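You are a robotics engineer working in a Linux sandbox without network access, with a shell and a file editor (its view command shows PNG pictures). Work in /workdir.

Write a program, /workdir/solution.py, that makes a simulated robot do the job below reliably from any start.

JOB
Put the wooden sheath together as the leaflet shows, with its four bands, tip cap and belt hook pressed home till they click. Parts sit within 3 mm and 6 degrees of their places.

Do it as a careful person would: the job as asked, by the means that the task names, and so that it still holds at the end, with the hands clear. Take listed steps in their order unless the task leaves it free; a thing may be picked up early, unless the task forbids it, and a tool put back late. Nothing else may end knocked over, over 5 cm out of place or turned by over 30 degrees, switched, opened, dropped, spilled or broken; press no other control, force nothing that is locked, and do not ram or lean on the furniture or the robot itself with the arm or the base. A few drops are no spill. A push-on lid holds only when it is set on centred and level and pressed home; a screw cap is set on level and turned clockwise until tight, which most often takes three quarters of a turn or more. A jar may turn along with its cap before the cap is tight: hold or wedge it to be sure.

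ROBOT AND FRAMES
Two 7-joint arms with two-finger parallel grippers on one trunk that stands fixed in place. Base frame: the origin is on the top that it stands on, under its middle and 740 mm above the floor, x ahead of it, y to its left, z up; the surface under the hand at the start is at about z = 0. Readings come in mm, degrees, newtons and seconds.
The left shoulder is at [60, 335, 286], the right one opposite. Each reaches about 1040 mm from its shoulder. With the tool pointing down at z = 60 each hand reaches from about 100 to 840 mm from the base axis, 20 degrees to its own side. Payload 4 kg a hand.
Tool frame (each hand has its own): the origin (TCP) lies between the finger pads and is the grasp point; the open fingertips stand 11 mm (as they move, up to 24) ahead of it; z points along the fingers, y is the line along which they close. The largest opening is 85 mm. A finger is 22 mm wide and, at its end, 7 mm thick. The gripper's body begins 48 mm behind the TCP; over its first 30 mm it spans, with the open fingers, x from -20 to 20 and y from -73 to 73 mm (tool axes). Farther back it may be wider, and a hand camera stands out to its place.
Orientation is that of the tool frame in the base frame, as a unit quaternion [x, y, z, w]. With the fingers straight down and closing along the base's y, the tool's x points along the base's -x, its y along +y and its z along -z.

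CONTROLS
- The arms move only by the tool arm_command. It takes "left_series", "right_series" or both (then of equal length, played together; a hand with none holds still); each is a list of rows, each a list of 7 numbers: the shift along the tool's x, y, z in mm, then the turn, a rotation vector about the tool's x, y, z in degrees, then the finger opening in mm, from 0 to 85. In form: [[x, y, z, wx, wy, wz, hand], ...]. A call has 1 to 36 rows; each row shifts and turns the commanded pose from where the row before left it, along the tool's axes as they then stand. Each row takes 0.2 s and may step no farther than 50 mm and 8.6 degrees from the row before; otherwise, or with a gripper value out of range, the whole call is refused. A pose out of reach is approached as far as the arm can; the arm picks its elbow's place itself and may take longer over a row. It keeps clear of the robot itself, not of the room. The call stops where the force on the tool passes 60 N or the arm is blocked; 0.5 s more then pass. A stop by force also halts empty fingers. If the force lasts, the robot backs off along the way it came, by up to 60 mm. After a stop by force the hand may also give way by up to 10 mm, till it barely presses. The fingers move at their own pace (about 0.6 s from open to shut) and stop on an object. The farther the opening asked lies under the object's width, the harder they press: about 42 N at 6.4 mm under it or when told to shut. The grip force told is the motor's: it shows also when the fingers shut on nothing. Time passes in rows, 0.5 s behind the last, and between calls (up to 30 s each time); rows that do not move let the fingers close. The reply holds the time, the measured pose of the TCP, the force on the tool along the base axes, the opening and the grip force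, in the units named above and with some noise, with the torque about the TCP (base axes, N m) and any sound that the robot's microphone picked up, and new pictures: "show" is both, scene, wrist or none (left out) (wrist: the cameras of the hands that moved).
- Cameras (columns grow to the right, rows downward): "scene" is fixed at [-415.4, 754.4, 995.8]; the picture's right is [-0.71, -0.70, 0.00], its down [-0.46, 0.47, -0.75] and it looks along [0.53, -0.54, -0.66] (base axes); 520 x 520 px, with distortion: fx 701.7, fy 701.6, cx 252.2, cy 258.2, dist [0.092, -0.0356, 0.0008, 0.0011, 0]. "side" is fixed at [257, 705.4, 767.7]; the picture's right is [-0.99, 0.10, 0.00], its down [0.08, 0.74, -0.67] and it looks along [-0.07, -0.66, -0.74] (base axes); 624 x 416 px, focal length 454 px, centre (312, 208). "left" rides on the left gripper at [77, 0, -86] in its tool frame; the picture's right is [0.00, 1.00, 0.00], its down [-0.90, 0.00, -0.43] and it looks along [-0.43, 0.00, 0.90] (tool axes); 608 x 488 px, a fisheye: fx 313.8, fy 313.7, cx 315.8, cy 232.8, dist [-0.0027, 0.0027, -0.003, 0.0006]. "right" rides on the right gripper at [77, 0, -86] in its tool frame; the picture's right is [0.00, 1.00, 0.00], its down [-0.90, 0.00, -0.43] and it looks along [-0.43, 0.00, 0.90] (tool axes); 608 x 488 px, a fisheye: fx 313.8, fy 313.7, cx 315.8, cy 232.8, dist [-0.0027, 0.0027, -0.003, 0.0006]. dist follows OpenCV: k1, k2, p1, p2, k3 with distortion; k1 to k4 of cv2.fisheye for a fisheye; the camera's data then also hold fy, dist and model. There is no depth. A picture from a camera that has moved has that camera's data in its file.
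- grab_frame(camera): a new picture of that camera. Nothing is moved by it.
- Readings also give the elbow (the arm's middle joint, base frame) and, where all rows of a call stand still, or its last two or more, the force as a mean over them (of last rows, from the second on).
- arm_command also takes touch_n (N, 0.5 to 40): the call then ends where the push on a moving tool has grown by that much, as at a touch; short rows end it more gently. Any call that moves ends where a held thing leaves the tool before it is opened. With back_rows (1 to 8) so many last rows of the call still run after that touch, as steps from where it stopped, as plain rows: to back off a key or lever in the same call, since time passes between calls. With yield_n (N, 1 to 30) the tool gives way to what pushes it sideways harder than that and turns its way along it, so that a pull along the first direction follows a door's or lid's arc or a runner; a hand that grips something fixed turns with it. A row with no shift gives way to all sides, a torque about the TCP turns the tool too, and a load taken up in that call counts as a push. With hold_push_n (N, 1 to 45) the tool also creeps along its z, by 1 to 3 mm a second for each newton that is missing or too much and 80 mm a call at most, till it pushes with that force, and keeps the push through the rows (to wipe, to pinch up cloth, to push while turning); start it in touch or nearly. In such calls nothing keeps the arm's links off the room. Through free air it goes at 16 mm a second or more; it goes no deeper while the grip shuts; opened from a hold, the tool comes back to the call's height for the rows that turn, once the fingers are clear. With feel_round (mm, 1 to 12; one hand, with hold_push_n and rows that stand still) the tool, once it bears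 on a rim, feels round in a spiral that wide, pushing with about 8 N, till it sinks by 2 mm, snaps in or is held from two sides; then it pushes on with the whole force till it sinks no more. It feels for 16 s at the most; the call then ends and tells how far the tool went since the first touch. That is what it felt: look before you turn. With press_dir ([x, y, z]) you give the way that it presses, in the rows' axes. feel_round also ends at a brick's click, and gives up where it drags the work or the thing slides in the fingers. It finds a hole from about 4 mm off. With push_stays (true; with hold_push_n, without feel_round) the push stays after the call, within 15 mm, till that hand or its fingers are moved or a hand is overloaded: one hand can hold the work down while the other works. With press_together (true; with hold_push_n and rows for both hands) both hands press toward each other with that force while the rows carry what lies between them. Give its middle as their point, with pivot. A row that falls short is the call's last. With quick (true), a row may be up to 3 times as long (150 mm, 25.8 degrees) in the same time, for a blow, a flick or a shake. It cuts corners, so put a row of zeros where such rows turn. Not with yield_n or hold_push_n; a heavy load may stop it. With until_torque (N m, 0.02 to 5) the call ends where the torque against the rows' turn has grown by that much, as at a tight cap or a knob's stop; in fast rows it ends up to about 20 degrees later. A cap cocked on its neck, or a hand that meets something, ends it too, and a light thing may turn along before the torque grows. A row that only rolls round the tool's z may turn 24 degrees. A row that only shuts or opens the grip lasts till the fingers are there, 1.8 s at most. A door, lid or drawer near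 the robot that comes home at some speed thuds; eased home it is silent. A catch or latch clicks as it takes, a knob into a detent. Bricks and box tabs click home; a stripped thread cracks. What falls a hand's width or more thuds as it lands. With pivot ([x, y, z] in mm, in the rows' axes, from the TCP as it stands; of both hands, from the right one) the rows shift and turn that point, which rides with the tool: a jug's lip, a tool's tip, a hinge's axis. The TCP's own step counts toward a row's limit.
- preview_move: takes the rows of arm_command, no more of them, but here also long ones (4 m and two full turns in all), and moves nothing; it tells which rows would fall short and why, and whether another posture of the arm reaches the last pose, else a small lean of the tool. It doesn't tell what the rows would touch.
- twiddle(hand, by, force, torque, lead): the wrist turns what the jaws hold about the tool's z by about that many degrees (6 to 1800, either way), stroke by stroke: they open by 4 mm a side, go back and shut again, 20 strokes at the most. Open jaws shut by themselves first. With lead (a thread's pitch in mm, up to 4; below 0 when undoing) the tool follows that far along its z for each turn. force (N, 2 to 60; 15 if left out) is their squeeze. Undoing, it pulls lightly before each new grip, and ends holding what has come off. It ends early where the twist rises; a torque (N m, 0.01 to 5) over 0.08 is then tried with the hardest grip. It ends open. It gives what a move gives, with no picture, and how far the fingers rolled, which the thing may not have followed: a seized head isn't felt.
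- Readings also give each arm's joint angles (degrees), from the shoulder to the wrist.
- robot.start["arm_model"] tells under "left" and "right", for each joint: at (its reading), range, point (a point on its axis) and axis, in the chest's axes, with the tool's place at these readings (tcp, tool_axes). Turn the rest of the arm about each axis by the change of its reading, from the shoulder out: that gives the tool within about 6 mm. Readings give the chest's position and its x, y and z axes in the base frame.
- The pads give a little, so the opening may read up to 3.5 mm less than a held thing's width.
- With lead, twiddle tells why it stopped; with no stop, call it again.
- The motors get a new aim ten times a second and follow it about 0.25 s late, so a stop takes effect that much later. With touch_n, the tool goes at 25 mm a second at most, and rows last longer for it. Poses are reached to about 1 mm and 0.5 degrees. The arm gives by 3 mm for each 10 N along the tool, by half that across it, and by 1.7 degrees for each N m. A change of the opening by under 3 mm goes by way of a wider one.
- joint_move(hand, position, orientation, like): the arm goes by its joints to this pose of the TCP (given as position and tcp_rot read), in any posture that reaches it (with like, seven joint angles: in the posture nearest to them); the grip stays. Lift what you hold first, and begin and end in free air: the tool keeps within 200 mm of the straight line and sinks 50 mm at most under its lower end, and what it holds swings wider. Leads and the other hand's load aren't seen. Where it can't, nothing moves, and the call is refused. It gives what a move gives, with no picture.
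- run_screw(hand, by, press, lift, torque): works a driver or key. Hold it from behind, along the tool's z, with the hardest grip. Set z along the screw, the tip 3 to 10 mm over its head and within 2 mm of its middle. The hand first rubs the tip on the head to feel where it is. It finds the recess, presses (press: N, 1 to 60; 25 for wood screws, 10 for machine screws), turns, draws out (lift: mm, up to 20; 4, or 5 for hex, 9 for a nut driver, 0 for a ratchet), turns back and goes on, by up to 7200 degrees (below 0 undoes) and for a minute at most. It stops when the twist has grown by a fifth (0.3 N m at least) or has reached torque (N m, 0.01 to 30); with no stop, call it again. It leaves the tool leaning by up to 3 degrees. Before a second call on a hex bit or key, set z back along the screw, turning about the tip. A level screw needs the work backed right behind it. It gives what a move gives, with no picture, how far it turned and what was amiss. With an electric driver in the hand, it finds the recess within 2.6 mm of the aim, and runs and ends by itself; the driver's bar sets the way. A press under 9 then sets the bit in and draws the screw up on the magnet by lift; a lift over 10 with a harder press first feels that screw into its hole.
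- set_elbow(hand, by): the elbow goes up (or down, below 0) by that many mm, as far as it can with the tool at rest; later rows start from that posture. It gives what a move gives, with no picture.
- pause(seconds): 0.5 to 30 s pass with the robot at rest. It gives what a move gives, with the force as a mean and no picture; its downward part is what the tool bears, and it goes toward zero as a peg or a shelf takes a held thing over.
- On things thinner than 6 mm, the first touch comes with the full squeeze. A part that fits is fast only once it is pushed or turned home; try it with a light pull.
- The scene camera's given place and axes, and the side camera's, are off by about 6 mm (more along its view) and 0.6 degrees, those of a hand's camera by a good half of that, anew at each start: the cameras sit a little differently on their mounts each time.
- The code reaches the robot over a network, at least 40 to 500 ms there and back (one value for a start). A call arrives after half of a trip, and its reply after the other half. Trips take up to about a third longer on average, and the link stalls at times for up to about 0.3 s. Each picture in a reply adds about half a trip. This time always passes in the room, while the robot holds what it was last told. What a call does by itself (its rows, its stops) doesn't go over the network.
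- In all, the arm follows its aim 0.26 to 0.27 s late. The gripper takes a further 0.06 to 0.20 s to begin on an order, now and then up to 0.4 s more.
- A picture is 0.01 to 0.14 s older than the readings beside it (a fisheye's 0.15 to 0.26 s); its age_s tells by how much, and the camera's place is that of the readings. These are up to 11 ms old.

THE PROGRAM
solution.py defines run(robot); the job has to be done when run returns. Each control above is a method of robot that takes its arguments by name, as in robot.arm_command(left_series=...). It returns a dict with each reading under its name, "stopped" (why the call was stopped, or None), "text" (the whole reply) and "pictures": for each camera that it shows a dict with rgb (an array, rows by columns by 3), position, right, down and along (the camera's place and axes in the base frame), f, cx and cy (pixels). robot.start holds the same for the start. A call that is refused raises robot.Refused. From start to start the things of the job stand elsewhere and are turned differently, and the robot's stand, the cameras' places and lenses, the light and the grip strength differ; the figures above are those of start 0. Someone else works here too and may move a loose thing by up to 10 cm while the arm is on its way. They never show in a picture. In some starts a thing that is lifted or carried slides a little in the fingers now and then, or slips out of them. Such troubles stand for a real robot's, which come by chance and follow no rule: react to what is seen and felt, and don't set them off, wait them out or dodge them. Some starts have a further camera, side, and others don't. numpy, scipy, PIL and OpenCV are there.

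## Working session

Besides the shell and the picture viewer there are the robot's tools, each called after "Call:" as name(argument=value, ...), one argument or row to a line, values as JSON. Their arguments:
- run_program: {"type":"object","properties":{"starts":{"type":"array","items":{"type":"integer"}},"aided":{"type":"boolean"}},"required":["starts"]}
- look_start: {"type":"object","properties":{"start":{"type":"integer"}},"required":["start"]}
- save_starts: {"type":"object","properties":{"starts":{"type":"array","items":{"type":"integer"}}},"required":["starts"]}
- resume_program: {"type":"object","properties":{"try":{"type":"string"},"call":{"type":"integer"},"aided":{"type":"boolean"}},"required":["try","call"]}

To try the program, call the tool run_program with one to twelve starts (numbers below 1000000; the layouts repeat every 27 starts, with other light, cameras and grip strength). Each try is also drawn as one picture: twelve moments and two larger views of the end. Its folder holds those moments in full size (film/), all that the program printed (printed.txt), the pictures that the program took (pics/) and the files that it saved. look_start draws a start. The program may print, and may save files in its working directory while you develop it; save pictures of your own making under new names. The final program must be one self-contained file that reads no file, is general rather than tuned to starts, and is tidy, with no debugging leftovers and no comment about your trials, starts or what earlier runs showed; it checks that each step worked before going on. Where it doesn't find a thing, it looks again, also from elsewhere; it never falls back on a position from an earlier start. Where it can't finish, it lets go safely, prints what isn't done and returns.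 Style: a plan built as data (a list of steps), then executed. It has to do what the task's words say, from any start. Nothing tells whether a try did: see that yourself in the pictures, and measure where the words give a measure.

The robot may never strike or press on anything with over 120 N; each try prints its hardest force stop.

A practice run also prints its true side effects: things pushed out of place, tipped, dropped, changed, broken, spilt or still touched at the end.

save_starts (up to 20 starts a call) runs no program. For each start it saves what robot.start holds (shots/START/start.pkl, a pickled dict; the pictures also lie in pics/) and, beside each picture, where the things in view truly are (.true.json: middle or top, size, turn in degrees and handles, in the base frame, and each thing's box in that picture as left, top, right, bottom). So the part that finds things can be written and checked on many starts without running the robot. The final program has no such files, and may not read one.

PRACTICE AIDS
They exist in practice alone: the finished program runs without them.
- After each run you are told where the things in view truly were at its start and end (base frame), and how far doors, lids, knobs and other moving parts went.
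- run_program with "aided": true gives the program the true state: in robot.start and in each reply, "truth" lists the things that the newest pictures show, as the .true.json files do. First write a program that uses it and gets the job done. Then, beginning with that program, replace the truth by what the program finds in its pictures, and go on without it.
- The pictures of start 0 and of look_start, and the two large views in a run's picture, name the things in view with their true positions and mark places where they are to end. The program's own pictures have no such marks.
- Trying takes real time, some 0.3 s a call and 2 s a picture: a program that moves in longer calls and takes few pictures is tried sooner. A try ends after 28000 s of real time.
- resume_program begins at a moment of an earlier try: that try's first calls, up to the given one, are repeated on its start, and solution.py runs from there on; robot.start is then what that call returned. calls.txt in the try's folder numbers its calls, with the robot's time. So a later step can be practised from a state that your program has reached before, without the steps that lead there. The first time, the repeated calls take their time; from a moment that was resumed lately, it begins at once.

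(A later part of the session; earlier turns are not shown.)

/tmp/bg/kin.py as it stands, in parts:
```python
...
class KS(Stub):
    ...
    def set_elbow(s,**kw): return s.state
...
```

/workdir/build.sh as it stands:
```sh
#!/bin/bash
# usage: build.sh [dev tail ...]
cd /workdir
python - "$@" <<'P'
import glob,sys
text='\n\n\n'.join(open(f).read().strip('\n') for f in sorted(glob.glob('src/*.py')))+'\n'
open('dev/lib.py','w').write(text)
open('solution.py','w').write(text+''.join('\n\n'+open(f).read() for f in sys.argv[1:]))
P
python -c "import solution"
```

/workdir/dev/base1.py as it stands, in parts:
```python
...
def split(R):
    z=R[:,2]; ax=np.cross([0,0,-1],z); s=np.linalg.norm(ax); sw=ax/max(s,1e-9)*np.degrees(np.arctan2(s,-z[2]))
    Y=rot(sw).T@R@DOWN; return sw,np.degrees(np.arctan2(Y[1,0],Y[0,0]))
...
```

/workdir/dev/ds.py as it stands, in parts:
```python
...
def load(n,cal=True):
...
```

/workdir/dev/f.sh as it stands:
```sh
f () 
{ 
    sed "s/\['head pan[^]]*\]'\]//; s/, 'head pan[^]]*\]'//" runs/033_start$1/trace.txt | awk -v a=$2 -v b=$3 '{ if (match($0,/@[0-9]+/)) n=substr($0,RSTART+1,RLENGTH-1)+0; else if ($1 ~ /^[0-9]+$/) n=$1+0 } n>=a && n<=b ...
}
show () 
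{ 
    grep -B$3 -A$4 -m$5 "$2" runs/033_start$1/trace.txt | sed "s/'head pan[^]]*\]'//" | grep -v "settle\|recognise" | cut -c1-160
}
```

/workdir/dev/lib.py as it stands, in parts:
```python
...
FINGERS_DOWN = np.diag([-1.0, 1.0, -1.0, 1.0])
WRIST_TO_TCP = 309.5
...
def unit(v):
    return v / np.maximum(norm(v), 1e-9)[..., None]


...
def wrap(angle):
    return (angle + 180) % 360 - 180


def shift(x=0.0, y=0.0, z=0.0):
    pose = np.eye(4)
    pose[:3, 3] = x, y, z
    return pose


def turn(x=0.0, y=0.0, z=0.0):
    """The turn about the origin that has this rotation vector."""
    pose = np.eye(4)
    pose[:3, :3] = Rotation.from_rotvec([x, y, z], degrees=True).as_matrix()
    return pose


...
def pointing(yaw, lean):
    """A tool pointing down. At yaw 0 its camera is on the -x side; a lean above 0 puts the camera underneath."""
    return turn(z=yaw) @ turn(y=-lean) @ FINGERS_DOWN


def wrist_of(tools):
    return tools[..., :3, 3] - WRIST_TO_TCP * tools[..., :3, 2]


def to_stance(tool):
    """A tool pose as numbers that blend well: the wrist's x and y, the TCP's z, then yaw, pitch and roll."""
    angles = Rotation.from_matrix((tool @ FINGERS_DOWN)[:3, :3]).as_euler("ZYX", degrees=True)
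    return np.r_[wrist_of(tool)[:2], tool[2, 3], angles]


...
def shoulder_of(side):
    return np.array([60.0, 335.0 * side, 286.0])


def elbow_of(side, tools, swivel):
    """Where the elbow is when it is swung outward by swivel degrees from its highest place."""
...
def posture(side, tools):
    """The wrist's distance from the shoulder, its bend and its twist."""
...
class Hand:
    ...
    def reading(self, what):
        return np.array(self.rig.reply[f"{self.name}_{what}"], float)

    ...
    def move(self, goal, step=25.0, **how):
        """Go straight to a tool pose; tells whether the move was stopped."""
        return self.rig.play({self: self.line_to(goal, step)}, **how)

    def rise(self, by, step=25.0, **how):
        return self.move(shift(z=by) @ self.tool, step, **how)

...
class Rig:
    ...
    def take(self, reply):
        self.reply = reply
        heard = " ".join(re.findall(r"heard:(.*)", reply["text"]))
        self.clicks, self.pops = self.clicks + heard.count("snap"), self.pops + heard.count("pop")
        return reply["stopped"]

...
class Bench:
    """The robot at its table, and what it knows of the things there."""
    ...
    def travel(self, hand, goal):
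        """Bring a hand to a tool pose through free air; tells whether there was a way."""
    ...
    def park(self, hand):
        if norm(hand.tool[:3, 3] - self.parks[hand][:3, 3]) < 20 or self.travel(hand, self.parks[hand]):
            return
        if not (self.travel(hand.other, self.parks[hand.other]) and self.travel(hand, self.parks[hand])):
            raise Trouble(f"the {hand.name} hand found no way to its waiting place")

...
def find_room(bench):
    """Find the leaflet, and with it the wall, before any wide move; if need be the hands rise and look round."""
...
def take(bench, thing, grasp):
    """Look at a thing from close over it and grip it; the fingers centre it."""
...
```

```bash
cd /workdir && cat dev/kin.py dev/stub.py
```

```text
"""kinematic rehearsal of the whole plan: kin.py MODE seeds..."""
import sys,pickle,glob,time,io,contextlib; sys.path.insert(0,'/workdir/dev')
import lib as L
from stub import *
class KS(Stub):
    def __init__(s,n):
        super().__init__(n); s.minw={'left':0,'right':0}; s.state.update({'text':'','stopped':None}); s.calls=0
        for h in s.minw: s.state[h+'_mean force']=[0,0,0]
    def arm_command(s,**kw):
        st=super().arm_command(**kw); s.calls+=1
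        for h in s.minw:
            if h+'_series' in kw:
                st[h+'_gripper_width']=max(st[h+'_gripper_width'],s.minw[h])
        return st
    def set_elbow(s,**kw): return s.state
def rest_pose(shape,c,yaw,k=0,floor=0): return shift(c[0],c[1],floor)@turn(z=yaw)@shape.rests[k]
def lay_out(b,n,rng,mode):
    T=truth(n); b.note_leaflet(leaflet(n)); d=90*round(heading(b.leaflet.pose)/90); near=lambda y:d+wrap(2*(y-d))/2
    pegs=list(b.pegs)
    for t in T:
        nm,c,y=t['name'],t['centre'],t['yaw']
        if 'back' in nm: b.body.pose=rest_pose(BACK,c,near(y+14))
        elif 'front' in nm: b.front.pose=rest_pose(FRONT,c,near(y))
        elif 'peg' in nm: pegs.pop().pose=rest_pose(PEG,c,(y+100)*(t["tilt"]>45),int(t['tilt']>45),11*(c[2]>15))
        elif 'band' in nm: k={58:0,53:1,48:2,43:3}[int(max(t['size']))]; b.brass[k].pose=rest_pose(BANDS[k],c,near(y+38*(k==3)))
        elif 'cap' in nm: b.brass[4].pose=rest_pose(CAP,c,near(y+12))
        elif 'hook' in nm: b.hook.pose=rest_pose(HOOK,c,y+180*rng.integers(2),int(t['tilt']>45))
    fs=sorted(glob.glob(f'/workdir/runs/0[23]*_start{n}/state_*'))
    if fs:
        S=pickle.load(open(sorted([f for f in fs if f.split('/')[-2]==fs[-1].split('/')[-2]],key=lambda s:int(s.split('_')[-1][:-4]))[0],'rb'))['things']
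        if S[12][1] is not None: b.plate.pose=S[12][1]
        if norm(S[0][1][:3,3]-b.body.pose[:3,3])<25: b.body.pose=S[0][1]
    def free(t,pose): r=b.room(t); P=placed(pose,t.shape.skin); return r.gap(P,False)>-0.5 and r.wall_gap(P).min()>20 and P[:,0].min()>0
    PY={0:390,2:390,3:390,10:390,23:390,13:340,22:340,4:290,5:290,19:290,21:290,24:290,15:240,25:240,18:240,7:190,17:190}
    b.plate.pose=shift(272.4-50*(n==7),PY[n]) if n in PY else shift(109.8,-27.7)@turn(z=90) if n in (8,11,20) else shift(890.7,27.7)@turn(z=-90)
    for p in pegs:
        while True:
            q=b.body.pose@shift(rng.uniform(-150,200),rng.uniform(-120,200))@PEG.rests[0]
            if free(p,q): p.pose=q; break
    note=''
    if mode:
        for t in rng.choice([b.body,b.front,b.hook,*b.pegs,*b.brass],3,replace=False):
            if t is b.body and any(p.middle[2]>15 for p in b.pegs): continue
            for _ in range(50):
                c=t.middle+np.r_[unit(rng.normal(size=2))*rng.uniform(20,100),0]
                if mode==1: q=rest_pose(t.shape,c,heading(t.pose)+rng.uniform(-40,40)) if t.shape is not PEG else rest_pose(PEG,c,0)
                else:
                    c=c+(np.array([400,0,0])-c)*rng.uniform()*(t.shape.colour!='wood')
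                    q=rest_pose(t.shape,c,rng.uniform(-180,180) if t.shape.colour!='wood' else heading(t.pose)+rng.uniform(-30,30),rng.integers(len(t.shape.rests)))
                    q=q@shift(*t.shape.middle)@t.shape.looks[rng.integers(len(t.shape.looks))]@shift(*-t.shape.middle)
                if free(t,q): t.pose=q; note+=f' {t.shape.name}@{t.middle.round().astype(int).tolist()}'; break
    return note
LOG=[]; real={k:getattr(L,k) for k in('close_on','take','put_down','make_plan')}
def close_on(b,h,t,hold): b.rig.robot.minw[h.name]=hold.width; real['close_on'](b,h,t,hold)
real["let_go"]=L.let_go
def let_go(h,*a): h.rig.robot.minw[h.name]=0; real["let_go"](h,*a)
L.let_go=let_go
def shove(b,w,f): b.rig.clicks+=1; return True
def take(b,t,g): real['take'](b,t,g); LOG.append((t.shape.name,g))
def afresh(b): b.stand_chosen=False
def look_at(b): L.look_at_body(b)
def press_down(h,f): h.rig.clicks+=1
L.close_on,L.shove,L.take,L.start_afresh,L.look_over,L.press_down=close_on,shove,take,afresh,look_at,press_down
L.confirm=L.look_in_hand=lambda *a:None; L.Hand.picture=lambda h:True; L.count_pegs=lambda b:L.look_at_body(b,30)
def rehearse(seed,mode,verbose=False):
    n=seed%27; rng=np.random.default_rng(seed); robot=KS(n); LOG.clear(); info={}
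    def survey(b):
        info['b']=b; info['note']=lay_out(b,n,rng,mode); b.surveyed=True
        for t in [b.hook,*b.pegs,*b.brass]:
            if not(b.look(t.middle,175) or b.look(t.middle,260)): print('no look',t.shape.name,t.middle)
    L.survey=survey; L.MOST_TRIES=4; t0=time.time(); out=io.StringIO()
    with contextlib.redirect_stdout(sys.stdout if verbose else out): L.run(robot)
    import collections; c=collections.Counter(n for n,_ in LOG)
    lines=[l[:60] for l in out.getvalue().strip().split('\n') if 'put together' not in l]
    print(seed,n,'OK ' if 'put together' in out.getvalue() else 'FAIL',f'{time.time()-t0:.0f}s rows {robot.rows} takes',' '.join(f'{c[s.name]}' for s in(PEG,BACK,FRONT,SHEATH,*BANDS,CAP,HOOK)),f'worst {max([0]+[g.cost for _,g in LOG]):.1f}',list(dict.fromkeys(lines)),info['note'] if lines else '',flush=True)
    return info['b']
if __name__=='__main__':
    for s in sys.argv[2:]: rehearse(int(s),int(sys.argv[1]))
import sys,pickle,glob; sys.path.insert(0,'/workdir/dev')
from lib import *
from lay import truth
np.set_printoptions(suppress=True,linewidth=160,precision=1)
class Stub:
    class Refused(Exception): pass
    def __init__(s,n):
        s.start=pickle.load(open(f'/workdir/shots/{n}/start.pkl','rb')); s.state=dict(s.start); s.T={}; s.rows=0
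        for h in('left','right'):
            T=shift(*s.start[h+'_position']); T[:3,:3]=Rotation.from_quat(s.start[h+'_tcp_rot']).as_matrix(); s.T[h]=T
    def arm_command(s,**kw):
        s.state=dict(s.state)
        for h,side in(('left',1),('right',-1)):
            for r in kw.get(h+'_series',[]):
                assert norm(np.array(r[:3]))<=50 and norm(np.array(r[3:6]))<=8.6
                s.T[h]=s.T[h]@from_six(r[:6]); s.state[h+'_gripper_width']=r[6]; s.rows+=1
            T=s.T[h]; s.state.update({h+'_position':T[:3,3],h+'_tcp_rot':Rotation.from_matrix(T[:3,:3]).as_quat(),h+'_elbow':elbow_of(side,T,10)})
        return s.state
    def preview_move(s,**kw): return {'text':'ok'}
    def set_elbow(s,**kw): return s.state
    def grab_frame(s,camera): return s.start
def leaflet(n):
    t=[t for t in truth(n) if 'leaflet' in t['name']][0]; return shift(*t['centre'][:2])@turn(z=t['yaw'])
if __name__=='__main__':
    for n in range(27):
        b=Bench(Stub(n)); b.note_leaflet(leaflet(n)); out=[]
        for h in b.hands:
            b=Bench(Stub(n)); b.note_leaflet(leaflet(n)); h=b.hands[h.side<0]
            try: b.park(h); b.park(h.other); out.append(b.rig.robot.rows)
            except Trouble as e: out.append(str(e))
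        print(n,[b.parks[h][:3,3].round().tolist() for h in b.hands],out)
```

```bash
cd /workdir && ls runs | tail -14; ls runs/033_start2 | head -30; head -c 1200 runs/033_start2/calls.txt; echo; ls runs/033_start2/pics | head -5; cat runs/033_start2/pics/$(ls runs/033_start2/pics | grep json | tail -1); python - <<'P'
import pickle
s=pickle.load(open('shots/0/start.pkl','rb'))
print(s.keys()); print(s['arm_model'])
P
```

```text
031_start9
032_start15
033_start0
033_start11
033_start14
033_start15
033_start16
033_start2
033_start20
033_start26
033_start3
033_start7
033_start8
033_start9
calls.txt
film
film.png
fits.pkl
pics
printed.txt
solution.py
state_1148.pkl
state_136.pkl
state_160.pkl
state_184.pkl
state_214.pkl
state_240.pkl
state_272.pkl
state_330.pkl
state_430.pkl
state_452.pkl
state_550.pkl
state_863.pkl
state_895.pkl
state_926.pkl
trace.txt
views.pkl
1 2.2 s preview_move
2 5.7 s arm_command
3 8.8 s arm_command
4 9.1 s preview_move
5 12.6 s arm_command
6 16.1 s arm_command
7 19.8 s arm_command
8 19.9 s grab_frame
9 21.7 s preview_move
10 25.2 s arm_command
11 27.1 s arm_command
12 27.3 s preview_move
13 30.9 s arm_command
14 33.6 s arm_command
15 35.6 s set_elbow
16 35.8 s grab_frame
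17 36.1 s preview_move
18 38.6 s arm_command
19 38.8 s grab_frame
20 39.2 s preview_move
21 41.7 s arm_command
22 41.9 s grab_frame
23 42.2 s preview_move
24 44.9 s arm_command
25 45.1 s grab_frame
26 45.4 s preview_move
27 48.9 s arm_command
28 50.9 s arm_command
29 51.1 s preview_move
30 54.6 s arm_command
31 56.7 s arm_command
32 56.9 s grab_frame
33 57.2 s preview_move
34 60.8 s arm_command
35 64.1 s arm_command
36 67.1 s set_elbow
37 67.2 s grab_frame
38 67.6 s preview_move
39 69.9 s arm_command
40 70.0 s grab_frame
41 70.4 s preview_move
42 73.7 s arm_command
43 73.8 s grab_frame
44 74.2 s preview_move
45 77.5 s arm_command
46 77.7 s grab_frame
47 78.0 s preview_move
48 81.7 s arm_command
49 81.9 s grab_frame
50 82.2 s preview_move
51 84.5 s arm_command
52 84.6 s grab_frame
53 85.0 s preview_move
54 88.3 s arm_command
55 88.5 s grab_frame
56 8
000_left.json
000_left.png
000_right.json
000_right.png
000_scene.json
{"position": [240.6, 73.5, 115.8], "right": [0.9501, -0.3121, 0.0005], "down": [-0.1982, -0.6022, 0.7733], "along": [-0.241, -0.7348, -0.634], "f": 313.8, "cx": 315.8, "cy": 232.8, "fy": 313.7, "dist": [-0.0027, 0.0027, -0.003, 0.0006], "model": "fisheye", "age_s": 0.247}dict_keys(['stopped', 'text', 'time', 'left_position', 'left_tcp_rot', 'left_force', 'left_ft_torque', 'left_gripper_width', 'left_grasp_force', 'left_joint angles', 'left_elbow', 'right_position', 'right_tcp_rot', 'right_force', 'right_ft_torque', 'right_gripper_width', 'right_grasp_force', 'right_joint angles', 'right_elbow', 'chest position', 'chest axes', 'pictures', 'arm_model'])
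{'left': {'at': [-4.7, 17.43, -39.53, 86.1, 11.15, 80.46, 144.6], 'range': [[-175.0, 175.0], [-126.0, 126.0], [-175.0, 175.0], [2.0, 145.0], [-175.0, 175.0], [-117.0, 117.0], [-175.0, 175.0]], 'point': [[60.0, 330.0, -128.3], [59.6, 335.4, 0.0], [121.9, 346.9, 200.8], [181.2, 346.8, 402.7], [345.4, 222.6, 369.4], [430.4, 162.0, 351.8], [430.3, 161.8, 184.4]], 'axis': [[0.0, 0.0, -1.0], [-0.082, 0.9966, 0.0], [0.2986, 0.0246, 0.9541], [0.542, 0.8185, -0.1907], [0.8041, -0.571, -0.1657], [0.579, 0.8153, 0.0], [0.0001, 0.0, -1.0]], 'slides': [False, False, False, False, False, False, False], 'tcp': [430.3, 161.8, 42.3], 'tool_axes': [[-1.0, -0.0003, -0.0001], [-0.0003, 1.0, 0.0], [0.0001, 0.0, -1.0]]}, 'right': {'at': [-29.79, 22.2, -71.4, 88.95, 21.11, 84.02, 137.5], 'range': [[-175.0, 175.0], [-126.0, 126.0], [-175.0, 175.0], [2.0, 145.0], [-175.0, 175.0], [-117.0, 117.0], [-175.0, 175.0]], 'point': [[60.0, -330.0, -128.3], [57.3, -334.7, 0.0], [123.1, -379.7, 194.8], [188.3, -414.6, 391.9], [337.2, -270.0, 372.6], [414.8, -198.6, 361.6], [414.7, -198.4, 194.2]], 'axis': [[0.0, 0.0, 1.0], [0.4968, 0.8679, 0.0], [-0.3279, 0.1877, -0.9259], [-0.6031, 0.7128, 0.358], [-0.7331, -0.6722, 0.1036], [-0.6759, 0.737, -0.0002], [-0.0006, -0.0003, 1.0]], 'slides': [False, False, False, False, False, False, False], 'tcp': [414.8, -198.4, 52.1], 'tool_axes': [[-1.0, -0.0004, -0.0006], [-0.0004, 1.0, 0.0003], [0.0006, 0.0003, -1.0]]}}
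```

```bash
cd /workdir && for s in 0 2 7 14 15 16 3 20 24 25 6; do [ -d runs/033_start$s ] && { echo "== $s"; cat runs/033_start$s/printed.txt | cut -c1-200; }; done; ls -d runs/033*
```

```text
== 0
put peg 4 in: no way was found to move the peg
slide band 2 on: the right hand found no free way
slide band 2 on: the right hand found no free way
slide band 3 on: the band 3 is not where it was
slide band 3 on: the right hand was stopped
slide band 3 on: the right hand found no free way
slide band 3 on the band 3 is not where it was ABORT
cpu 142 heard FAKE-band 1 snap@600
== 2
slide band 2 on: the left arm was stopped on its way
slide band 2 on: the band 2 is nowhere to be seen
slide band 2 on: the right arm was stopped on its way
slide band 2 on: the left hand found no free way
slide band 2 on: the left hand found no free way
slide band 2 on: the left hand found no free way
slide band 2 on the sheath met something on its way down ABORT
cpu 148 heard FAKE-band 1
== 7
lay the front on the pegs: the front did not go in
slide band 3 on: the right arm was stopped on its way
slide band 3 on: the fingers hold 43 mm of the band 3, not 48
slide band 3 on: the band 3 is not where it was
press band 3 home: the band 3 met something on its way down
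slide band 3 on: no place was found where both hands can work on the sheath
slide band 3 on no place was found where both hands can work on the sheath ABORT
cpu 106 heard FAKE-band 1 snap@630 pop@631 snap@667 pop@668 snap@704 thud@732
== 14
put peg 3 in: the peg did not come up
put peg 4 in: no way was found to move the peg
put peg 4 in: no way was found to move the peg
put peg 4 in: no way was found to move the peg
put peg 4 in: no way was found to move the peg
put peg 4 in: no way was found to move the peg
put peg 4 in no way was found to move the peg ABORT
cpu 86 heard 
== 15
lay the front on the pegs: the front did not go in
slide band 2 on: the band 2 did not come up
slide band 3 on: the band 3 is not where it was
The sheath is put together.
cpu 74 heard FAKE-band 1 snap@553 snap@640 snap@708 snap@754 snap@783
== 16
put peg 4 in: the peg is nowhere to be seen
put peg 4 in: the peg is nowhere to be seen
put peg 4 in: the peg is nowhere to be seen
put peg 4 in: the peg is nowhere to be seen
put peg 4 in: the peg is nowhere to be seen
put peg 4 in: the peg is nowhere to be seen
put peg 4 in the peg is nowhere to be seen ABORT
cpu 529 heard 
== 3
slide band 2 on: the band 2 met something on its way down
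slide tip cap on: the tip cap did not come up
slide tip cap on: the tip cap is not where it was
slide tip cap on: the tip cap is not where it was
slide tip cap on: the tip cap is not where it was
slide tip cap on: the tip cap is not where it was
slide tip cap on the tip cap is not where it was ABORT
cpu 115 heard snap@340 snap@441 snap@507 snap@553
== 20
lay the front on the pegs: the front did not come up
lay the front on the pegs: the front did not come up
slide band 2 on: the band 2 did not come up
slide tip cap on: the right arm was stopped on its way
slide tip cap on: the fingers hold 42 mm of the tip cap, not 35
slide tip cap on: the fingers hold 42 mm of the tip cap, not 35
slide tip cap on the fingers hold 42 mm of the tip cap, not 35 ABORT
cpu 117 heard snap@474 pop@476 snap@539 pop@543 snap@585 snap@675 snap@748 snap@816
runs/033_start0
runs/033_start11
runs/033_start14
runs/033_start15
runs/033_start16
runs/033_start2
runs/033_start20
runs/033_start26
runs/033_start3
runs/033_start7
runs/033_start8
runs/033_start9
```

```bash
cd /workdir && source dev/f.sh; grep -n "preview" runs/033_start*/trace.txt | cut -c1-210 | awk -F: '{c[$1]++; if (c[$1]<=3) print}'; grep -c preview runs/033_start*/trace.txt; python - <<'P'
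import sys,pickle; sys.path.insert(0,'dev')
from lib import *
np.set_printoptions(suppress=True,precision=0,linewidth=150)
for run,name,side,a,b in (('033_start0','right',-1,400,900),('033_start2','left',1,600,900)):
    V,M=pickle.load(open(f'runs/{run}/views.pkl','rb'))
    print(run)
    for n,nm,tool,op,m in V:
        if nm==name and a<n<b: print(n,tool[:3,3],to_stance(tool)[3:],np.array(posture(side,tool)))
P
```

```text
runs/033_start0/trace.txt:241:      preview right hand would fall short: row 5, 6 (row 5: joint 6, 7 at its end (1 is at the shoulder); short by 10.0 mm and 2.0 degrees; another posture of the a
runs/033_start0/trace.txt:242:      preview right hand would fall short: row 6, 7, 8 (row 6: joint 6, 7 at its end (1 is at the shoulder); short by 23.0 mm and 5.0 degrees; another posture of th
runs/033_start0/trace.txt:243:      preview right hand would fall short: row 7, 8, 9, 10, 11, 12, 13, 14, 15, 16 (row 7: joint 6, 7 at its end (1 is at the shoulder); short by 9.0 mm and 2.0 deg
runs/033_start16/trace.txt:2:      preview left hand would fall short: row 8, 9, 10 (row 8: joint 1 at its end (1 is at the shoulder); short by 24.0 mm and 1.0 degrees; another posture of the a
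runs/033_start16/trace.txt:3:      preview left hand would fall short: row 7, 8, 9, 10, 11 (row 7: joint 1 at its end (1 is at the shoulder); short by 5.0 mm and 0.0 degrees; another posture of
runs/033_start16/trace.txt:4:      preview left hand would fall short: row 8, 9, 10 (row 8: joint 1 at its end (1 is at the shoulder); short by 18.0 mm and 1.0 degrees; another posture of the a
runs/033_start2/trace.txt:270:      preview left hand would fall short: row 11, 12, 13, 14, 15, 16 (row 11: the arm would meet the robot's body; short by 17.0 mm and 1.0 degrees; another posture
runs/033_start2/trace.txt:271:      preview left hand would fall short: row 10, 11, 12, 13, 14, 15, 16, 17 (row 10: joint 6, 7 at its end (1 is at the shoulder); short by 30.0 mm and 0.0 degrees
runs/033_start2/trace.txt:272:      preview left hand would fall short: row 9, 10, 11, 12, 13, 14, 15, 16, 17 (row 9: joint 6, 7 at its end (1 is at the shoulder); short by 39.0 mm and 0.0 degre
runs/033_start0/trace.txt:102
runs/033_start11/trace.txt:0
runs/033_start14/trace.txt:0
runs/033_start15/trace.txt:0
runs/033_start16/trace.txt:1718
runs/033_start2/trace.txt:150
runs/033_start20/trace.txt:0
runs/033_start26/trace.txt:0
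runs/033_start3/trace.txt:0
runs/033_start7/trace.txt:0
runs/033_start8/trace.txt:0
runs/033_start9/trace.txt:0
033_start0
438 [355. 144.  25.] [ 91. -25.   0.] [ 459.   19. -143.]
471 [356. 157.  25.] [ 90. -25.  -0.] [ 467.   19. -145.]
488 [230. -71.  70.] [-102.  -25.   -0.] [444.  58.  17.]
516 [232. -70.  70.] [-102.  -25.   -0.] [444.  58.  17.]
544 [231. -71.  69.] [-101.  -25.   -0.] [445.  58.  17.]
566 [ 390. -191.   70.] [ 90. -25.   0.] [338.  32. -97.]
592 [ 362. -132.   67.] [ 91. -25.  -0.] [ 319.   27. -106.]
655 [ 400. -185.   71.] [150. -25.   0.] [466.  57. -46.]
681 [ 361. -136.   70.] [ 91. -25.   0.] [ 318.   27. -105.]
717 [ 370. -126.   69.] [-106.  -32.    0.] [511.  69.  35.]
747 [350. 287. 253.] [-105.   30.    0.] [586.  41.   9.]
763 [178. 225. 215.] [-75.  45.  -0.] [416.  29.  31.]
767 [155.  87. 278.] [-60.  15.   0.] [476.  58.  44.]
789 [380.  80. 277.] [-90.  15.   0.] [548.  62.  37.]
811 [ 380. -105.  280.] [-90.   0.  -0.] [498.  71.  54.]
850 [361.  32. 128.] [120.  15.   0.] [ 528.   61. -112.]
854 [364.  78. 101.] [-180.  -15.   -0.] [575.  66. -53.]
857 [223.  49.  88.] [-135.   15.   -0.] [359.  17. -25.]
860 [378. -69.  88.] [-120.   15.   -0.] [353.  16.  23.]
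864 [284.  -0. 134.] [-60. -15.  -0.] [469.  57.  60.]
899 [314.  77. 144.] [-180.   15.    0.] [474.  45. -61.]
033_start2
622 [ 187. -111.   66.] [60. 58.  0.] [344.  58. -79.]
712 [ 213. -315.  254.] [45. 30.  0.] [646.  70. -49.]
715 [ 416. -282.  251.] [75. 30. -0.] [655.  64. -37.]
718 [322. -62. 131.] [15. 15.  0.] [ 528.   61. -110.]
722 [365. -76. 100.] [ 60. -15.  -0.] [561.  62. -66.]
725 [377.  67.  87.] [120.  15.   0.] [355.  16. -23.]
728 [222. -48.  88.] [135.  15.  -0.] [358.  17.  25.]
732 [312.  19. 134.] [180. -15.  -0.] [482.  60.  48.]
841 [381. 305. 102.] [-135.  -30.   -0.] [445.  63.  41.]
845 [333. 261.  84.] [-120.   15.    0.] [288.  26.  89.]
849 [380. 305. 101.] [-135.  -30.   -0.] [444.  63.  41.]
```

```bash
cd /workdir && python - <<'P'
import sys,pickle; sys.path.insert(0,'dev')
from lib import *
np.set_printoptions(suppress=True,precision=0,linewidth=170)
def joints(side,tool,elbow):
    S=shoulder_of(side); w=wrist_of(tool); up=unit(elbow-S); fore=unit(w-elbow); ahead=tool[:3,2]
    hinge=unit(np.cross(up,fore))
    j6ax=unit(np.cross(fore,ahead))
    j5=np.degrees(np.arctan2(np.cross(hinge,j6ax)@fore,hinge@j6ax))
    y=-tool[:3,1]
    j7=np.degrees(np.arctan2(np.cross(j6ax,y)@ahead,j6ax@y))
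    return side*j5,np.degrees(np.arccos(fore@ahead)),side*j7
for n in range(27):
    s=pickle.load(open(f'shots/{n}/start.pkl','rb')); out=[]
    for h,side in(('left',1),('right',-1)):
        T=shift(*s[h+'_position']); T[:3,:3]=Rotation.from_quat(s[h+'_tcp_rot']).as_matrix()
        out+=[np.array(s[h+'_joint angles']),np.array(joints(side,T,np.array(s[h+'_elbow']))),round(float(posture(side,T)[2]))]
    if n in(0,1,2,8,9,16,14,26): print(n,*out)
P
head -30 runs/033_start16/trace.txt | cut -c1-330; grep preview runs/033_start16/trace.txt | sed 's/.*(row [0-9]*: //; s/(1 is.*//; s/;.*//' | sort | uniq -c; grep preview runs/033_start16/trace.txt | awk '{print $2}' | sort | uniq -c
```

```text
0 [ -5.  17. -40.  86.  11.  80. 145.] [ 11.  81. 143.] -155 [-30.  22. -71.  89.  21.  84. 138.] [ 20.  84. 136.] 159
1 [-41.  27. -68.  94.  26.  76. 149.] [ 25.  77. 148.] -174 [-12.  17. -46.  89.  12.  79. 145.] [ 12.  80. 144.] 157
2 [-34.  23. -73.  96.  23.  78. 137.] [ 22.  78. 136.] -160 [-18.  32. -56.  84.  27.  78. 141.] [ 26.  79. 140.] 164
8 [ 25.  12. -17.  88.   4.  80. 138.] [  4.  81. 137.] -141 [-36.  31. -75.  81.  30.  90. 143.] [ 29.  90. 142.] 171
9 [-42.  36. -77.  98.  36.  76. 138.] [ 35.  77. 137.] -174 [  5.  23. -36.  86.  14.  76. 138.] [ 13.  75. 138.] 150
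14 [-27.  25. -58.  81.  21.  85. 150.] [ 21.  86. 149.] -169 [ -4.  20. -41.  88.  13.  77. 141.] [ 14.  78. 140.] 154
16 [137. -51.  82.  98.  51.  91. 122.] [ 49.  92. 122.] -172 [ 23.  12. -19.  89.   4.  80. 138.] [  4.  80. 137.] 141
26 [-30.  13. -58.  94.  11.  79. 151.] [ 10.  79. 150.] -162 [ -7.  20. -44.  90.  14.  75. 141.] [ 15.  76. 139.] 155
== look the table over @0 t=0 cpu=2
      preview left hand would fall short: row 8, 9, 10 (row 8: joint 1 at its end (1 is at the shoulder); short by 24.0 mm and 1.0 degrees; another posture of the a
      preview left hand would fall short: row 7, 8, 9, 10, 11 (row 7: joint 1 at its end (1 is at the shoulder); short by 5.0 mm and 0.0 degrees; another posture of
      preview left hand would fall short: row 8, 9, 10 (row 8: joint 1 at its end (1 is at the shoulder); short by 18.0 mm and 1.0 degrees; another posture of the a
      preview left hand would fall short: row 7, 8, 9, 10, 11, 12, 13, 14, 15, 16, 17 (row 7: joint 1 at its end (1 is at the shoulder); short by 37.0 mm and 1.0 de
      preview left hand would fall short: row 9, 10, 11 (row 9: joint 1 at its end (1 is at the shoulder); short by 14.0 mm and 1.0 degrees; another posture of the 
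      preview left hand would fall short: row 7, 8, 9, 10, 11 (row 7: joint 1 at its end (1 is at the shoulder); short by 34.0 mm and 2.0 degrees; another posture o
      preview left hand would fall short: row 7, 8, 9, 10 (row 7: joint 1 at its end (1 is at the shoulder); short by 3.0 mm and 1.0 degrees; another posture of the
      preview left hand would fall short: row 8, 9, 10 (row 8: joint 1 at its end (1 is at the shoulder); short by 54.0 mm and 2.0 degrees; another posture of the a
      preview left hand would fall short: row 7, 8, 9, 10, 11 (row 7: joint 1 at its end (1 is at the shoulder); short by 28.0 mm and 2.0 degrees; another posture o
      preview left hand would fall short: row 8, 9, 10 (row 8: joint 1 at its end (1 is at the shoulder); short by 52.0 mm and 2.0 degrees; another posture of the a
      preview left hand would fall short: row 8, 9, 10, 11 (row 8: joint 1 at its end (1 is at the shoulder); short by 4.0 mm and 0.0 degrees; another posture of th
      preview left hand would fall short: row 9, 10, 11 (row 9: joint 1 at its end (1 is at the shoulder); short by 52.0 mm and 2.0 degrees; another posture of the 
      preview left hand would fall short: row 9, 10 (row 9: joint 1 at its end (1 is at the shoulder); short by 37.0 mm and 3.0 degrees; another posture of the arm 
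      preview left hand would fall short: row 11, 12, 13, 14 (row 11: joint 1 at its end (1 is at the shoulder); short by 22.0 mm and 2.0 degrees; another posture o
      preview left hand would fall short: row 7, 8, 9, 10, 11, 12, 13, 14, 15, 16, 17 (row 7: joint 1 at its end (1 is at the shoulder); short by 37.0 mm and 2.0 de
      preview left hand would fall short: row 9, 10, 11 (row 9: joint 1 at its end (1 is at the shoulder); short by 19.0 mm and 3.0 degrees; another posture of the 
      preview left hand would fall short: row 9, 10, 11 (row 9: joint 1 at its end (1 is at the shoulder); short by 47.0 mm and 3.0 degrees; another posture of the 
      preview left hand would fall short: row 13, 14 (row 13: joint 1 at its end (1 is at the shoulder); short by 38.0 mm and 1.0 degrees; another posture of the ar
      preview left hand would fall short: row 7, 8, 9, 10 (row 7: joint 1 at its end (1 is at the shoulder); short by 33.0 mm and 2.0 degrees; another posture of th
      preview left hand would fall short: row 6, 7, 8, 9, 10, 11 (row 6: joint 1 at its end (1 is at the shoulder); short by 27.0 mm and 1.0 degrees; another postur
      preview left hand would fall short: row 6, 7, 8, 9, 10, 11, 12 (row 6: joint 1 at its end (1 is at the shoulder); short by 16.0 mm and 1.0 degrees; another po
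      preview left hand would fall short: row 7, 8, 9, 10, 11 (row 7: joint 1 at its end (1 is at the shoulder); short by 21.0 mm and 2.0 degrees; another posture o
      preview left hand would fall short: row 6, 7, 8, 9, 10, 11, 12 (row 6: joint 1 at its end (1 is at the shoulder); short by 23.0 mm and 1.0 degrees; another po
      preview left hand would fall short: row 6, 7, 8, 9, 10, 11, 12, 13 (row 6: joint 1 at its end (1 is at the shoulder); short by 16.0 mm and 1.0 degrees; anothe
    calibrate right 6 532 [ 2.5 -0.1  1.7] [-2.3 -4.5  1.6]
      preview left hand would fall short: row 4, 5, 6 (row 4: joint 1 at its end (1 is at the shoulder); short by 2.0 mm and 3.0 degrees; another posture of the arm
      preview left hand would fall short: row 5, 6, 7, 8, 9 (row 5: joint 1 at its end (1 is at the shoulder); short by 1.0 mm and 5.0 degrees; another posture of t
      preview left hand would fall short: row 4, 5, 6 (row 4: joint 1 at its end (1 is at the shoulder); short by 14.0 mm and 5.0 degrees; another posture of the ar
      preview left hand would fall short: row 5, 6, 7, 8, 9 (row 5: joint 1 at its end (1 is at the shoulder); short by 9.0 mm and 3.0 degrees; another posture of t
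   1711 joint 1 at its end 
      7 joint 1, 7 at its end 
   1718 left
```

```bash
cd /workdir && ls shots | tr '\n' ' '; python - <<'P'
import sys,pickle,glob; sys.path.insert(0,'dev')
from lib import *
np.set_printoptions(suppress=True,precision=0,linewidth=170)
for n in sorted(int(d.split('/')[1]) for d in glob.glob('shots/*')):
    s=pickle.load(open(f'shots/{n}/start.pkl','rb')); out=[]
    for h,side in(('left',1),('right',-1)):
        out+=[np.array(s[h+'_joint angles'][:5]).round().astype(int),np.array(s[h+'_elbow']).round().astype(int)]
    print(n,*out,np.array(s['left_position']) if n==16 else '')
P
```

```text
0 1 10 11 12 13 14 15 16 17 18 19 2 20 21 22 23 24 25 26 3 4 5 6 7 8 9 0 [ -5  17 -40  86  11] [183 345 686] [-30  22 -71  89  21] [ 187 -416  681] 
1 [-41  27 -68  94  26] [195 456 661] [-12  17 -46  89  12] [ 176 -361  687] 
2 [-34  23 -73  96  23] [187 427 676] [-18  32 -56  84  27] [ 266 -403  645] 
3 [-37  34 -63  91  31] [240 474 636] [-17  32 -55  82  26] [ 262 -399  645] 
4 [ 11  26 -29  89  13] [240 300 666] [ 40  20  62  96 -19] [ 184 -238  678] 
5 [  8  18 -25  87   8] [189 319 685] [-26  31 -60  88  28] [ 249 -427  647] 
6 [-37  29 -82  98  29] [209 459 657] [ 16  22 -21  80   8] [ 210 -293  677] 
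7 [51 38  9 60 -6] [230 132 617] [-11   5  24  96  -2] [  96 -344  704] 
8 [ 25  12 -17  88   4] [140 297 696] [-36  31 -75  81  30] [ 225 -460  650] 
9 [-42  36 -77  98  36] [233 500 628] [  5  23 -36  86  14] [ 219 -322  677] 
10 [-39  35 -65  94  33] [237 481 633] [  5  24 -33  92  14] [ 223 -323  673] 
11 [ -3  20 -39  90  13] [198 344 684] [-24  28 -57  84  24] [ 232 -416  658] 
12 [-38  26 -68  85  24] [193 449 665] [ -7  21 -44  93  15] [ 205 -353  681] 
13 [-15  32 -52  84  25] [269 396 647] [-19  20 -58  86  17] [ 184 -385  684] 
14 [-27  25 -58  81  21] [212 417 667] [ -4  20 -41  88  13] [ 198 -349  681] 
15 [ 25  14 -19  88   5] [153 293 695] [ 20  35  52  79 -27] [ 296 -257  629] 
16 [137 -51  82  98  51] [302 543 555] [ 23  12 -19  89   4] [ 141 -302  699] [468. 277. 255.]
17 [46 22  0 85  0] [175 224 678] [ 9 11 41 98 -8] [ 142 -325  699] 
18 [ 34  47 -16  37  11] [319 163 570] [-26  21  23  80  -8] [ 199 -404  680] 
19 [ 12  25 -28  90  12] [232 300 670] [-31  33 -60  84  29] [ 248 -456  639] 
20 [ -4  34 -42  81  23] [287 355 641] [-20  30 -54  86  25] [ 252 -408  651] 
21 [ -3  20 -38  91  12] [195 347 684] [-34  31 -73  81  29] [ 233 -458  650] 
22 [  7  19 -26  88   8] [192 320 688] [-32  33 -72  85  32] [ 246 -462  640] 
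23 [-19  28 -54  79  23] [238 403 663] [  4  23 -37  85  14] [ 219 -329  674] 
24 [ 19  28 -22  86  11] [243 272 660] [ 39  31  80  96 -31] [ 236 -200  645] 
25 [45 25 -4 85  2] [187 211 670] [ 10  24  45  95 -18] [ 231 -309  670] 
26 [-30  13 -58  94  11] [132 379 697] [ -7  20 -44  90  14] [ 201 -356  679] 
```

```bash
cd /workdir && cat > dev/jt.py <<'P'
import sys,pickle,glob; sys.path.insert(0,'dev')
from lib import *
np.set_printoptions(suppress=True,precision=0,linewidth=170)
def joints(side,tool,elbow):
    S=shoulder_of(side); w=wrist_of(tool); up=unit(elbow-S); fore=unit(w-elbow); ahead=tool[:3,2]
    hinge=unit(np.cross(up,fore))
    j6ax=unit(np.cross(fore,ahead))
    j5=np.degrees(np.arctan2(np.cross(hinge,j6ax)@fore,hinge@j6ax))
    y=-tool[:3,1]
    j7=np.degrees(np.arctan2(np.cross(j6ax,y)@ahead,j6ax@y))
    return np.array([side*j5,np.degrees(np.arccos(fore@ahead)),side*j7])
if __name__=='__main__':
  for d in sorted(glob.glob('runs/033*')):
    V,M=pickle.load(open(f'{d}/views.pkl','rb')); print(d,len(V))
    for n,nm,tool,op,m in V:
        side=1 if nm=='left' else -1
        J=[joints(side,tool,elbow_of(side,tool,s)) for s in (0,20)]
        if max(abs(j[0]) for j in J)>75 or abs(J[0][2])>160: print('  ',n,nm,tool[:3,3],to_stance(tool)[3:5],*J)
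P
python dev/jt.py
```

```text
runs/033_start0 115
   253 right [ 470. -257.   67.] [-120.   60.] [ -93.   60. -175.] [ -91.   40. -174.]
   363 right [ 377. -209.   68.] [ 68. -25.] [-85.  23. -30.] [-55.   3. -61.]
   437 left [354. 187.  27.] [-89. -24.] [-80.  24. -17.] [-43.   6. -54.]
   470 left [355. 199.  28.] [-89. -24.] [-78.  24. -17.] [-35.   6. -61.]
   763 right [178. 225. 215.] [-75.  45.] [-81.  29. 112.] [-55.  11.  92.]
runs/033_start11 82
runs/033_start14 79
runs/033_start15 90
   412 left [372. 104.  27.] [-90. -24.] [-82.  23. -30.] [-34.   5. -75.]
   447 left [374. 119.  27.] [-89. -23.] [-79.  22. -31.] [-20.   5. -88.]
   573 right [ 222. -234.  206.] [75. 30.] [  12.   73. -162.] [ 22.  79. 179.]
runs/033_start16 195
runs/033_start2 161
   622 left [ 187. -111.   66.] [60. 58.] [-99.  58. 178.] [ -98.   38. -178.]
   824 right [ 152. -151.   86.] [105.  15.] [  13.   36. -161.] [ 36.  44. 171.]
   1104 right [ 149. -145.   83.] [105.  15.] [  13.   35. -162.] [ 36.  44. 170.]
runs/033_start20 143
runs/033_start26 76
   607 left [319.  40.  67.] [ -5. -25.] [80. 22. 43.] [86. 42. 38.]
   664 left [284. -95.  68.] [-23. -25.] [60. 22. 73.] [78. 40. 60.]
runs/033_start3 112
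runs/033_start7 118
   465 right [319.   4.  68.] [ 80. -25.] [-96.  15. -48.] [106.   5. 113.]
   476 right [317.   4.  70.] [ 80. -25.] [-98.  15. -47.] [111.   5. 107.]
   498 right [307. -63.  71.] [ 79. -25.] [-104.   19.  -31.] [159.   5.  67.]
   522 left [314. -22.  25.] [-101.  -25.] [-84.  22. -38.] [-33.   4. -85.]
   523 right [306. -64.  27.] [ 80. -24.] [-130.   23.   -4.] [171.  15.  57.]
   557 left [312. -34.  25.] [-102.  -25.] [-79.  22. -43.] [-19.   5. -99.]
   558 right [304. -75.  27.] [ 79. -23.] [-130.   22.   -4.] [168.  14.  60.]
   611 right [319.  -4.  72.] [ 79. -25.] [-96.  15. -48.] [106.   5. 112.]
   620 right [318.  -5.  70.] [ 79. -25.] [-96.  16. -48.] [108.   4. 111.]
   647 right [308. -65.  72.] [ 79. -25.] [-106.   19.  -29.] [158.   6.  67.]
   687 right [308. -68.  70.] [ 79. -25.] [-106.   19.  -28.] [161.   6.  65.]
   926 right [328.  61.  72.] [ 80. -25.] [-76.  13. -74.] [ 64.   8. 150.]
   936 right [328.  63.  71.] [ 80. -25.] [-78.  14. -73.] [ 63.   7. 150.]
   966 right [331.  59.  72.] [ 79. -25.] [-77.  13. -74.] [ 64.   7. 150.]
   1007 right [328.  58.  73.] [ 80. -25.] [-77.  13. -73.] [ 64.   7. 149.]
runs/033_start8 121
   412 right [ 446. -220.   27.] [ 69. -24.] [-77.  23. -36.] [-26.   6. -85.]
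runs/033_start9 73
   292 left [709.  59.  68.] [-159.   60.] [  92.   52. -140.] [ 104.   67. -137.]
   374 left [249. -16.  68.] [-10. -25.] [66. 25. 48.] [78. 44. 38.]
   468 left [391.  53.  69.] [-18. -25.] [105.  13.  46.] [98. 33. 56.]
```

```bash
cd /workdir && source dev/f.sh; f 0 330 560 | grep -v "settle\|preview\|^  *[0-9]* [lr] \|fit#" | cut -c1-140; echo; f 2 550 900 | grep -v "settle\|preview\|^  *[0-9]* [lr] \|fit#\|recognise" | cut -c1-140
```

```text
== slide band 1 on @339 t=542 cpu=69
  take @339 sheath right lean -0 w53 open 69 cost 0.0 at [222.6 132.0  21.6] yaw -109
  put_down @349 right lean -0 w53 open 69 cost 0.0 at [352.7 109.0  21.6] yaw -90
  take @357 band 1 right lean 25 w58 open 74 cost 1.0 at [ 376.0 -209.1   23.7] yaw 68
  take @373 sheath left lean 25 w53 open 69 cost 0.6 at [352.7 116.5  24.3] yaw -90
  slide_along @394 [346.9   0.6   9.9] -> 336.5 9.9
  slide_along @395 [336.2   0.1   9.3] -> 326.5 14.5
  slide_along @396 [326.4  -0.4  13.7] -> 180.0 14.5
  lay_down @397 
== press band 1 home @402 t=637 cpu=71
    seats [99.0]
  take @410 sheath left lean 25 w58 open 74 cost 0.3 at [353.2 181.8  25.3] yaw -89
  push_home @430 
  slide_along @430 [176.8   0.4  14.4] -> 81.5 14.2
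  shove @431 6 from [82.4 -0.1 13.5]
  shove @434 9 from [76.2  0.1 13.0]
  DIAG [76.1  0.2 13.5  0.0 -1.3 -0.1] holder T [ 6.0 -5.0  1.0] F [-0.6  1.4  0.3]
  shove @438 -3 from [76.1  0.2 13.5]
  shove @440 -9 from [76.4  0.1 13.5]
  shove @443 9 from [89.9 -0.3 13.3]
  DIAG [76.4 -0.0 13.0  0.1 -1.6 -0.5] holder T [ 9.0  4.0 -3.0] F [-0.2  6.4  1.5]
  shove @455 13 from [76.0 -0.2 13.2]
  DIAG [75.5 -0.3 13.3 -0.1 -1.7 -1.8] holder T [10.0 -3.0 -4.0] F [ 0.0 -0.1  1.6]
  shove @467 18 from [76.4 -0.1 13.3]
  DIAG [75.7 -0.4 13.4  0.1 -1.7 -1.5] holder T [-3.0 12.0  0.0] F [-1.0  0.6  0.2]
  lay_down @475 
== slide band 2 on @479 t=768 cpu=73
  take @479 band 2 right lean 25 w53 open 69 cost 0.0 at [231.2 -70.7  24.7] yaw -102
  put_down @495 right lean 25 w53 open 69 cost 0.1 at [ 384.2 -170.0   24.7] yaw -60
  TROUBLE the right hand found no free way @501
  free_hands @501 
  put_down @504 right lean 25 w53 open 69 cost 0.0 at [231.2 -70.7  24.7] yaw -102
== slide band 2 on @512 t=813 cpu=77
  take @512 band 2 right lean 25 w53 open 69 cost 0.0 at [231.2 -70.7  24.7] yaw -102
  put_down @523 right lean 25 w53 open 69 cost 0.1 at [230.0   5.8  24.7] yaw -30
  TROUBLE the right hand found no free way @529
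  free_hands @529 
  put_down @532 right lean 25 w53 open 69 cost 0.0 at [231.2 -70.7  24.7] yaw -102
== slide band 2 on @540 t=846 cpu=80
  take @540 band 2 right lean 25 w53 open 69 cost 0.0 at [231.2 -70.7  24.7] yaw -102
  put_down @552 right lean 25 w53 open 69 cost 0.0 at [ 390.0 -168.5   24.7] yaw -90
  take @560 band 2 right lean 25 w53 open 69 cost 0.2 at [ 390.0 -191.5   24.7] yaw 90

== slide band 2 on @550 t=875 cpu=61
  take_stock @556 ['band 2']
  take_stock @592 ['band 2']
  take @595 band 2 left lean 32 w53 open 69 cost 2.4 at [ 143.9 -161.8   24.2] yaw 111
  take @595 band 2 left lean 32 w30 open 38 cost 3.9 at [ 144.8 -154.5   26.9] yaw 21
  put_down @607 left lean 32 w30 open 46 cost 0.8 at [ 177.1 -118.3   26.9] yaw 150
  take @617 band 2 left lean -58 w53 open 69 cost 0.9 at [ 184.7 -111.9   21.3] yaw 60
  put_down @631 left lean 32 w53 open 69 cost 0.8 at [240.0 -14.0  24.0] yaw 90
  take @640 band 2 right lean 25 w53 open 69 cost 0.3 at [240.0  11.5  24.7] yaw -90
  TROUBLE the right arm was stopped on its way @659
  free_hands @659 
  start_afresh @664 
== look the table over @664 t=1067 cpu=79
    calibrate left 5 152 [ 0.2 -0.0  0.6] [-0.5 -1.0  0.6]
    calibrate right 6 209 [-0.9 -0.5 -0.3] [-1.3  1.8  0.4]
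  take_stock @785 ['sheath', 'belt hook', 'band 2', 'band 3', 'band 4', 'tip cap', 'plate']
    found [72 61 70 48] [203.0 -39.0  14.6]
    found [62 68 66 57] [ 168.7 -194.3   25.8]
    found [59 66 68 44] [ 285.0 -122.3   25.8]
    found [58 47 46 77] [ 380.5 -306.2   25.8]
== slide band 2 on @863 t=1284 cpu=111
  take @863 band 2 right lean 25 w53 open 69 cost 0.0 at [206.6 -28.1  24.7] yaw -108
  take @878 sheath left lean 25 w53 open 69 cost 0.5 at [354.7 152.3  26.1] yaw -89
  TROUBLE the left hand found no free way @884
  free_hands @884 
  put_down @887 right lean 25 w53 open 69 cost 0.0 at [206.6 -28.1  24.7] yaw -108
== slide band 2 on @895 t=1332 cpu=112
  take @895 band 2 right lean 25 w53 open 69 cost 0.0 at [206.6 -28.1  24.7] yaw -108
```

```bash
cd /workdir && cat > dev/e14.py <<'P'
np.set_printoptions(suppress=True,precision=0,linewidth=170)
def J(h,tag): print(tag,h.name,h.tool[:3,3],to_stance(h.tool)[3:5],'J',h.reading('joint angles'),'t',round(h.rig.reply['time']))
def jm(h,tool,like):
    try:
        r=h.rig.robot.joint_move(hand=h.name,position=[float(v) for v in tool[:3,3]],orientation=[float(v) for v in Rotation.from_matrix(tool[:3,:3]).as_quat()],like=[float(v) for v in like])
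        h.rig.take(r); print('   ok',r['stopped'],r['text'].split('\n')[0][:200] if 'time' not in r['text'].split('\n')[0] else ''); J(h,'   after'); return True
    except h.rig.robot.Refused as e: print('   refused',str(e)[:260]); return False
def normal(h,tool): return [0,25,0,90,0,60,-h.side*posture(h.side,tool)[2]]
def run(robot):
    b=Bench(robot); find_room(b); L,R=b.hands; print('wall',b.wall)
    if L.reading('joint angles')[1]<0:
        J(L,'start'); b.park(R); L.rise(80); J(L,'risen')
        if not jm(L,L.tool,normal(L,L.tool)):
            b.rig.take(robot.set_elbow(hand='left',by=200.)); J(L,'elbow up')
            if not jm(L,L.tool,normal(L,L.tool)): jm(L,b.parks[L],normal(L,b.parks[L]))
        return
    b.park(L)
    for x,y,z,yaw,lean in [(376,-209,70,68,25),(355,-100,70,90,25),(355,150,70,90,25),None,(231,-71,70,-102,25),(306,-64,70,80,25),(328,61,72,80,25),None]and[p or (0,0,0,0,0) for p in [(376,-209,70,68,25),(355,-100,70,90,25),(355,150,70,90,25),None,(231,-71,70,-102,25),(306,-64,70,80,25),(328,61,72,80,25),None]]:
        print(b.travel(R,shift(x,y,z)@pointing(yaw,lean) if z else b.parks[R]),end=' '); J(R,'at')
        if R.reading('joint angles')[5]<0 and not z: break
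    W=np.array([330.,-130,468]); az=np.degrees(np.arctan2(205,270))
    def tool(pitch,side=0,roll=0): return shift(*W)@turn(z=az)@turn(y=-pitch)@turn(x=side)@FINGERS_DOWN@turn(z=roll)@shift(z=WRIST_TO_TCP)
    roll=min((0,90,180,-90),key=lambda r:abs(posture(-1,tool(20,0,r))[2]+90))
    print(b.travel(R,tool(20,0,roll)),end=' '); J(R,'ready')
    if R.reading('joint angles')[5]>0:
        for p,s in((30,20),(45,25),(62,15),(66,0),(20,0)): R.move(tool(p,s,roll),still=1); J(R,f'loop {p} {s}')
    if R.reading('joint angles')[5]>0:
        for p,s in((30,-20),(45,-25),(62,-15),(66,0),(20,0)): R.move(tool(p,s,roll),still=1); J(R,f'loop {p} {s}')
    for p in (0,15,30):
        R.move(tool(p,0,roll),still=1); J(R,f'pitch {p}')
        if jm(R,R.tool,normal(R,R.tool)): break
    j=R.reading('joint angles'); flip=j.copy(); flip[4]=wrap(j[4]+180); flip[5]*=-1; flip[6]=wrap(j[6]+180)
    print('try flipping'); jm(R,R.tool,flip); print('and to the park'); jm(R,b.parks[R],normal(R,b.parks[R]))
P
./build.sh dev/e14.py
```

```text
(no output)
```

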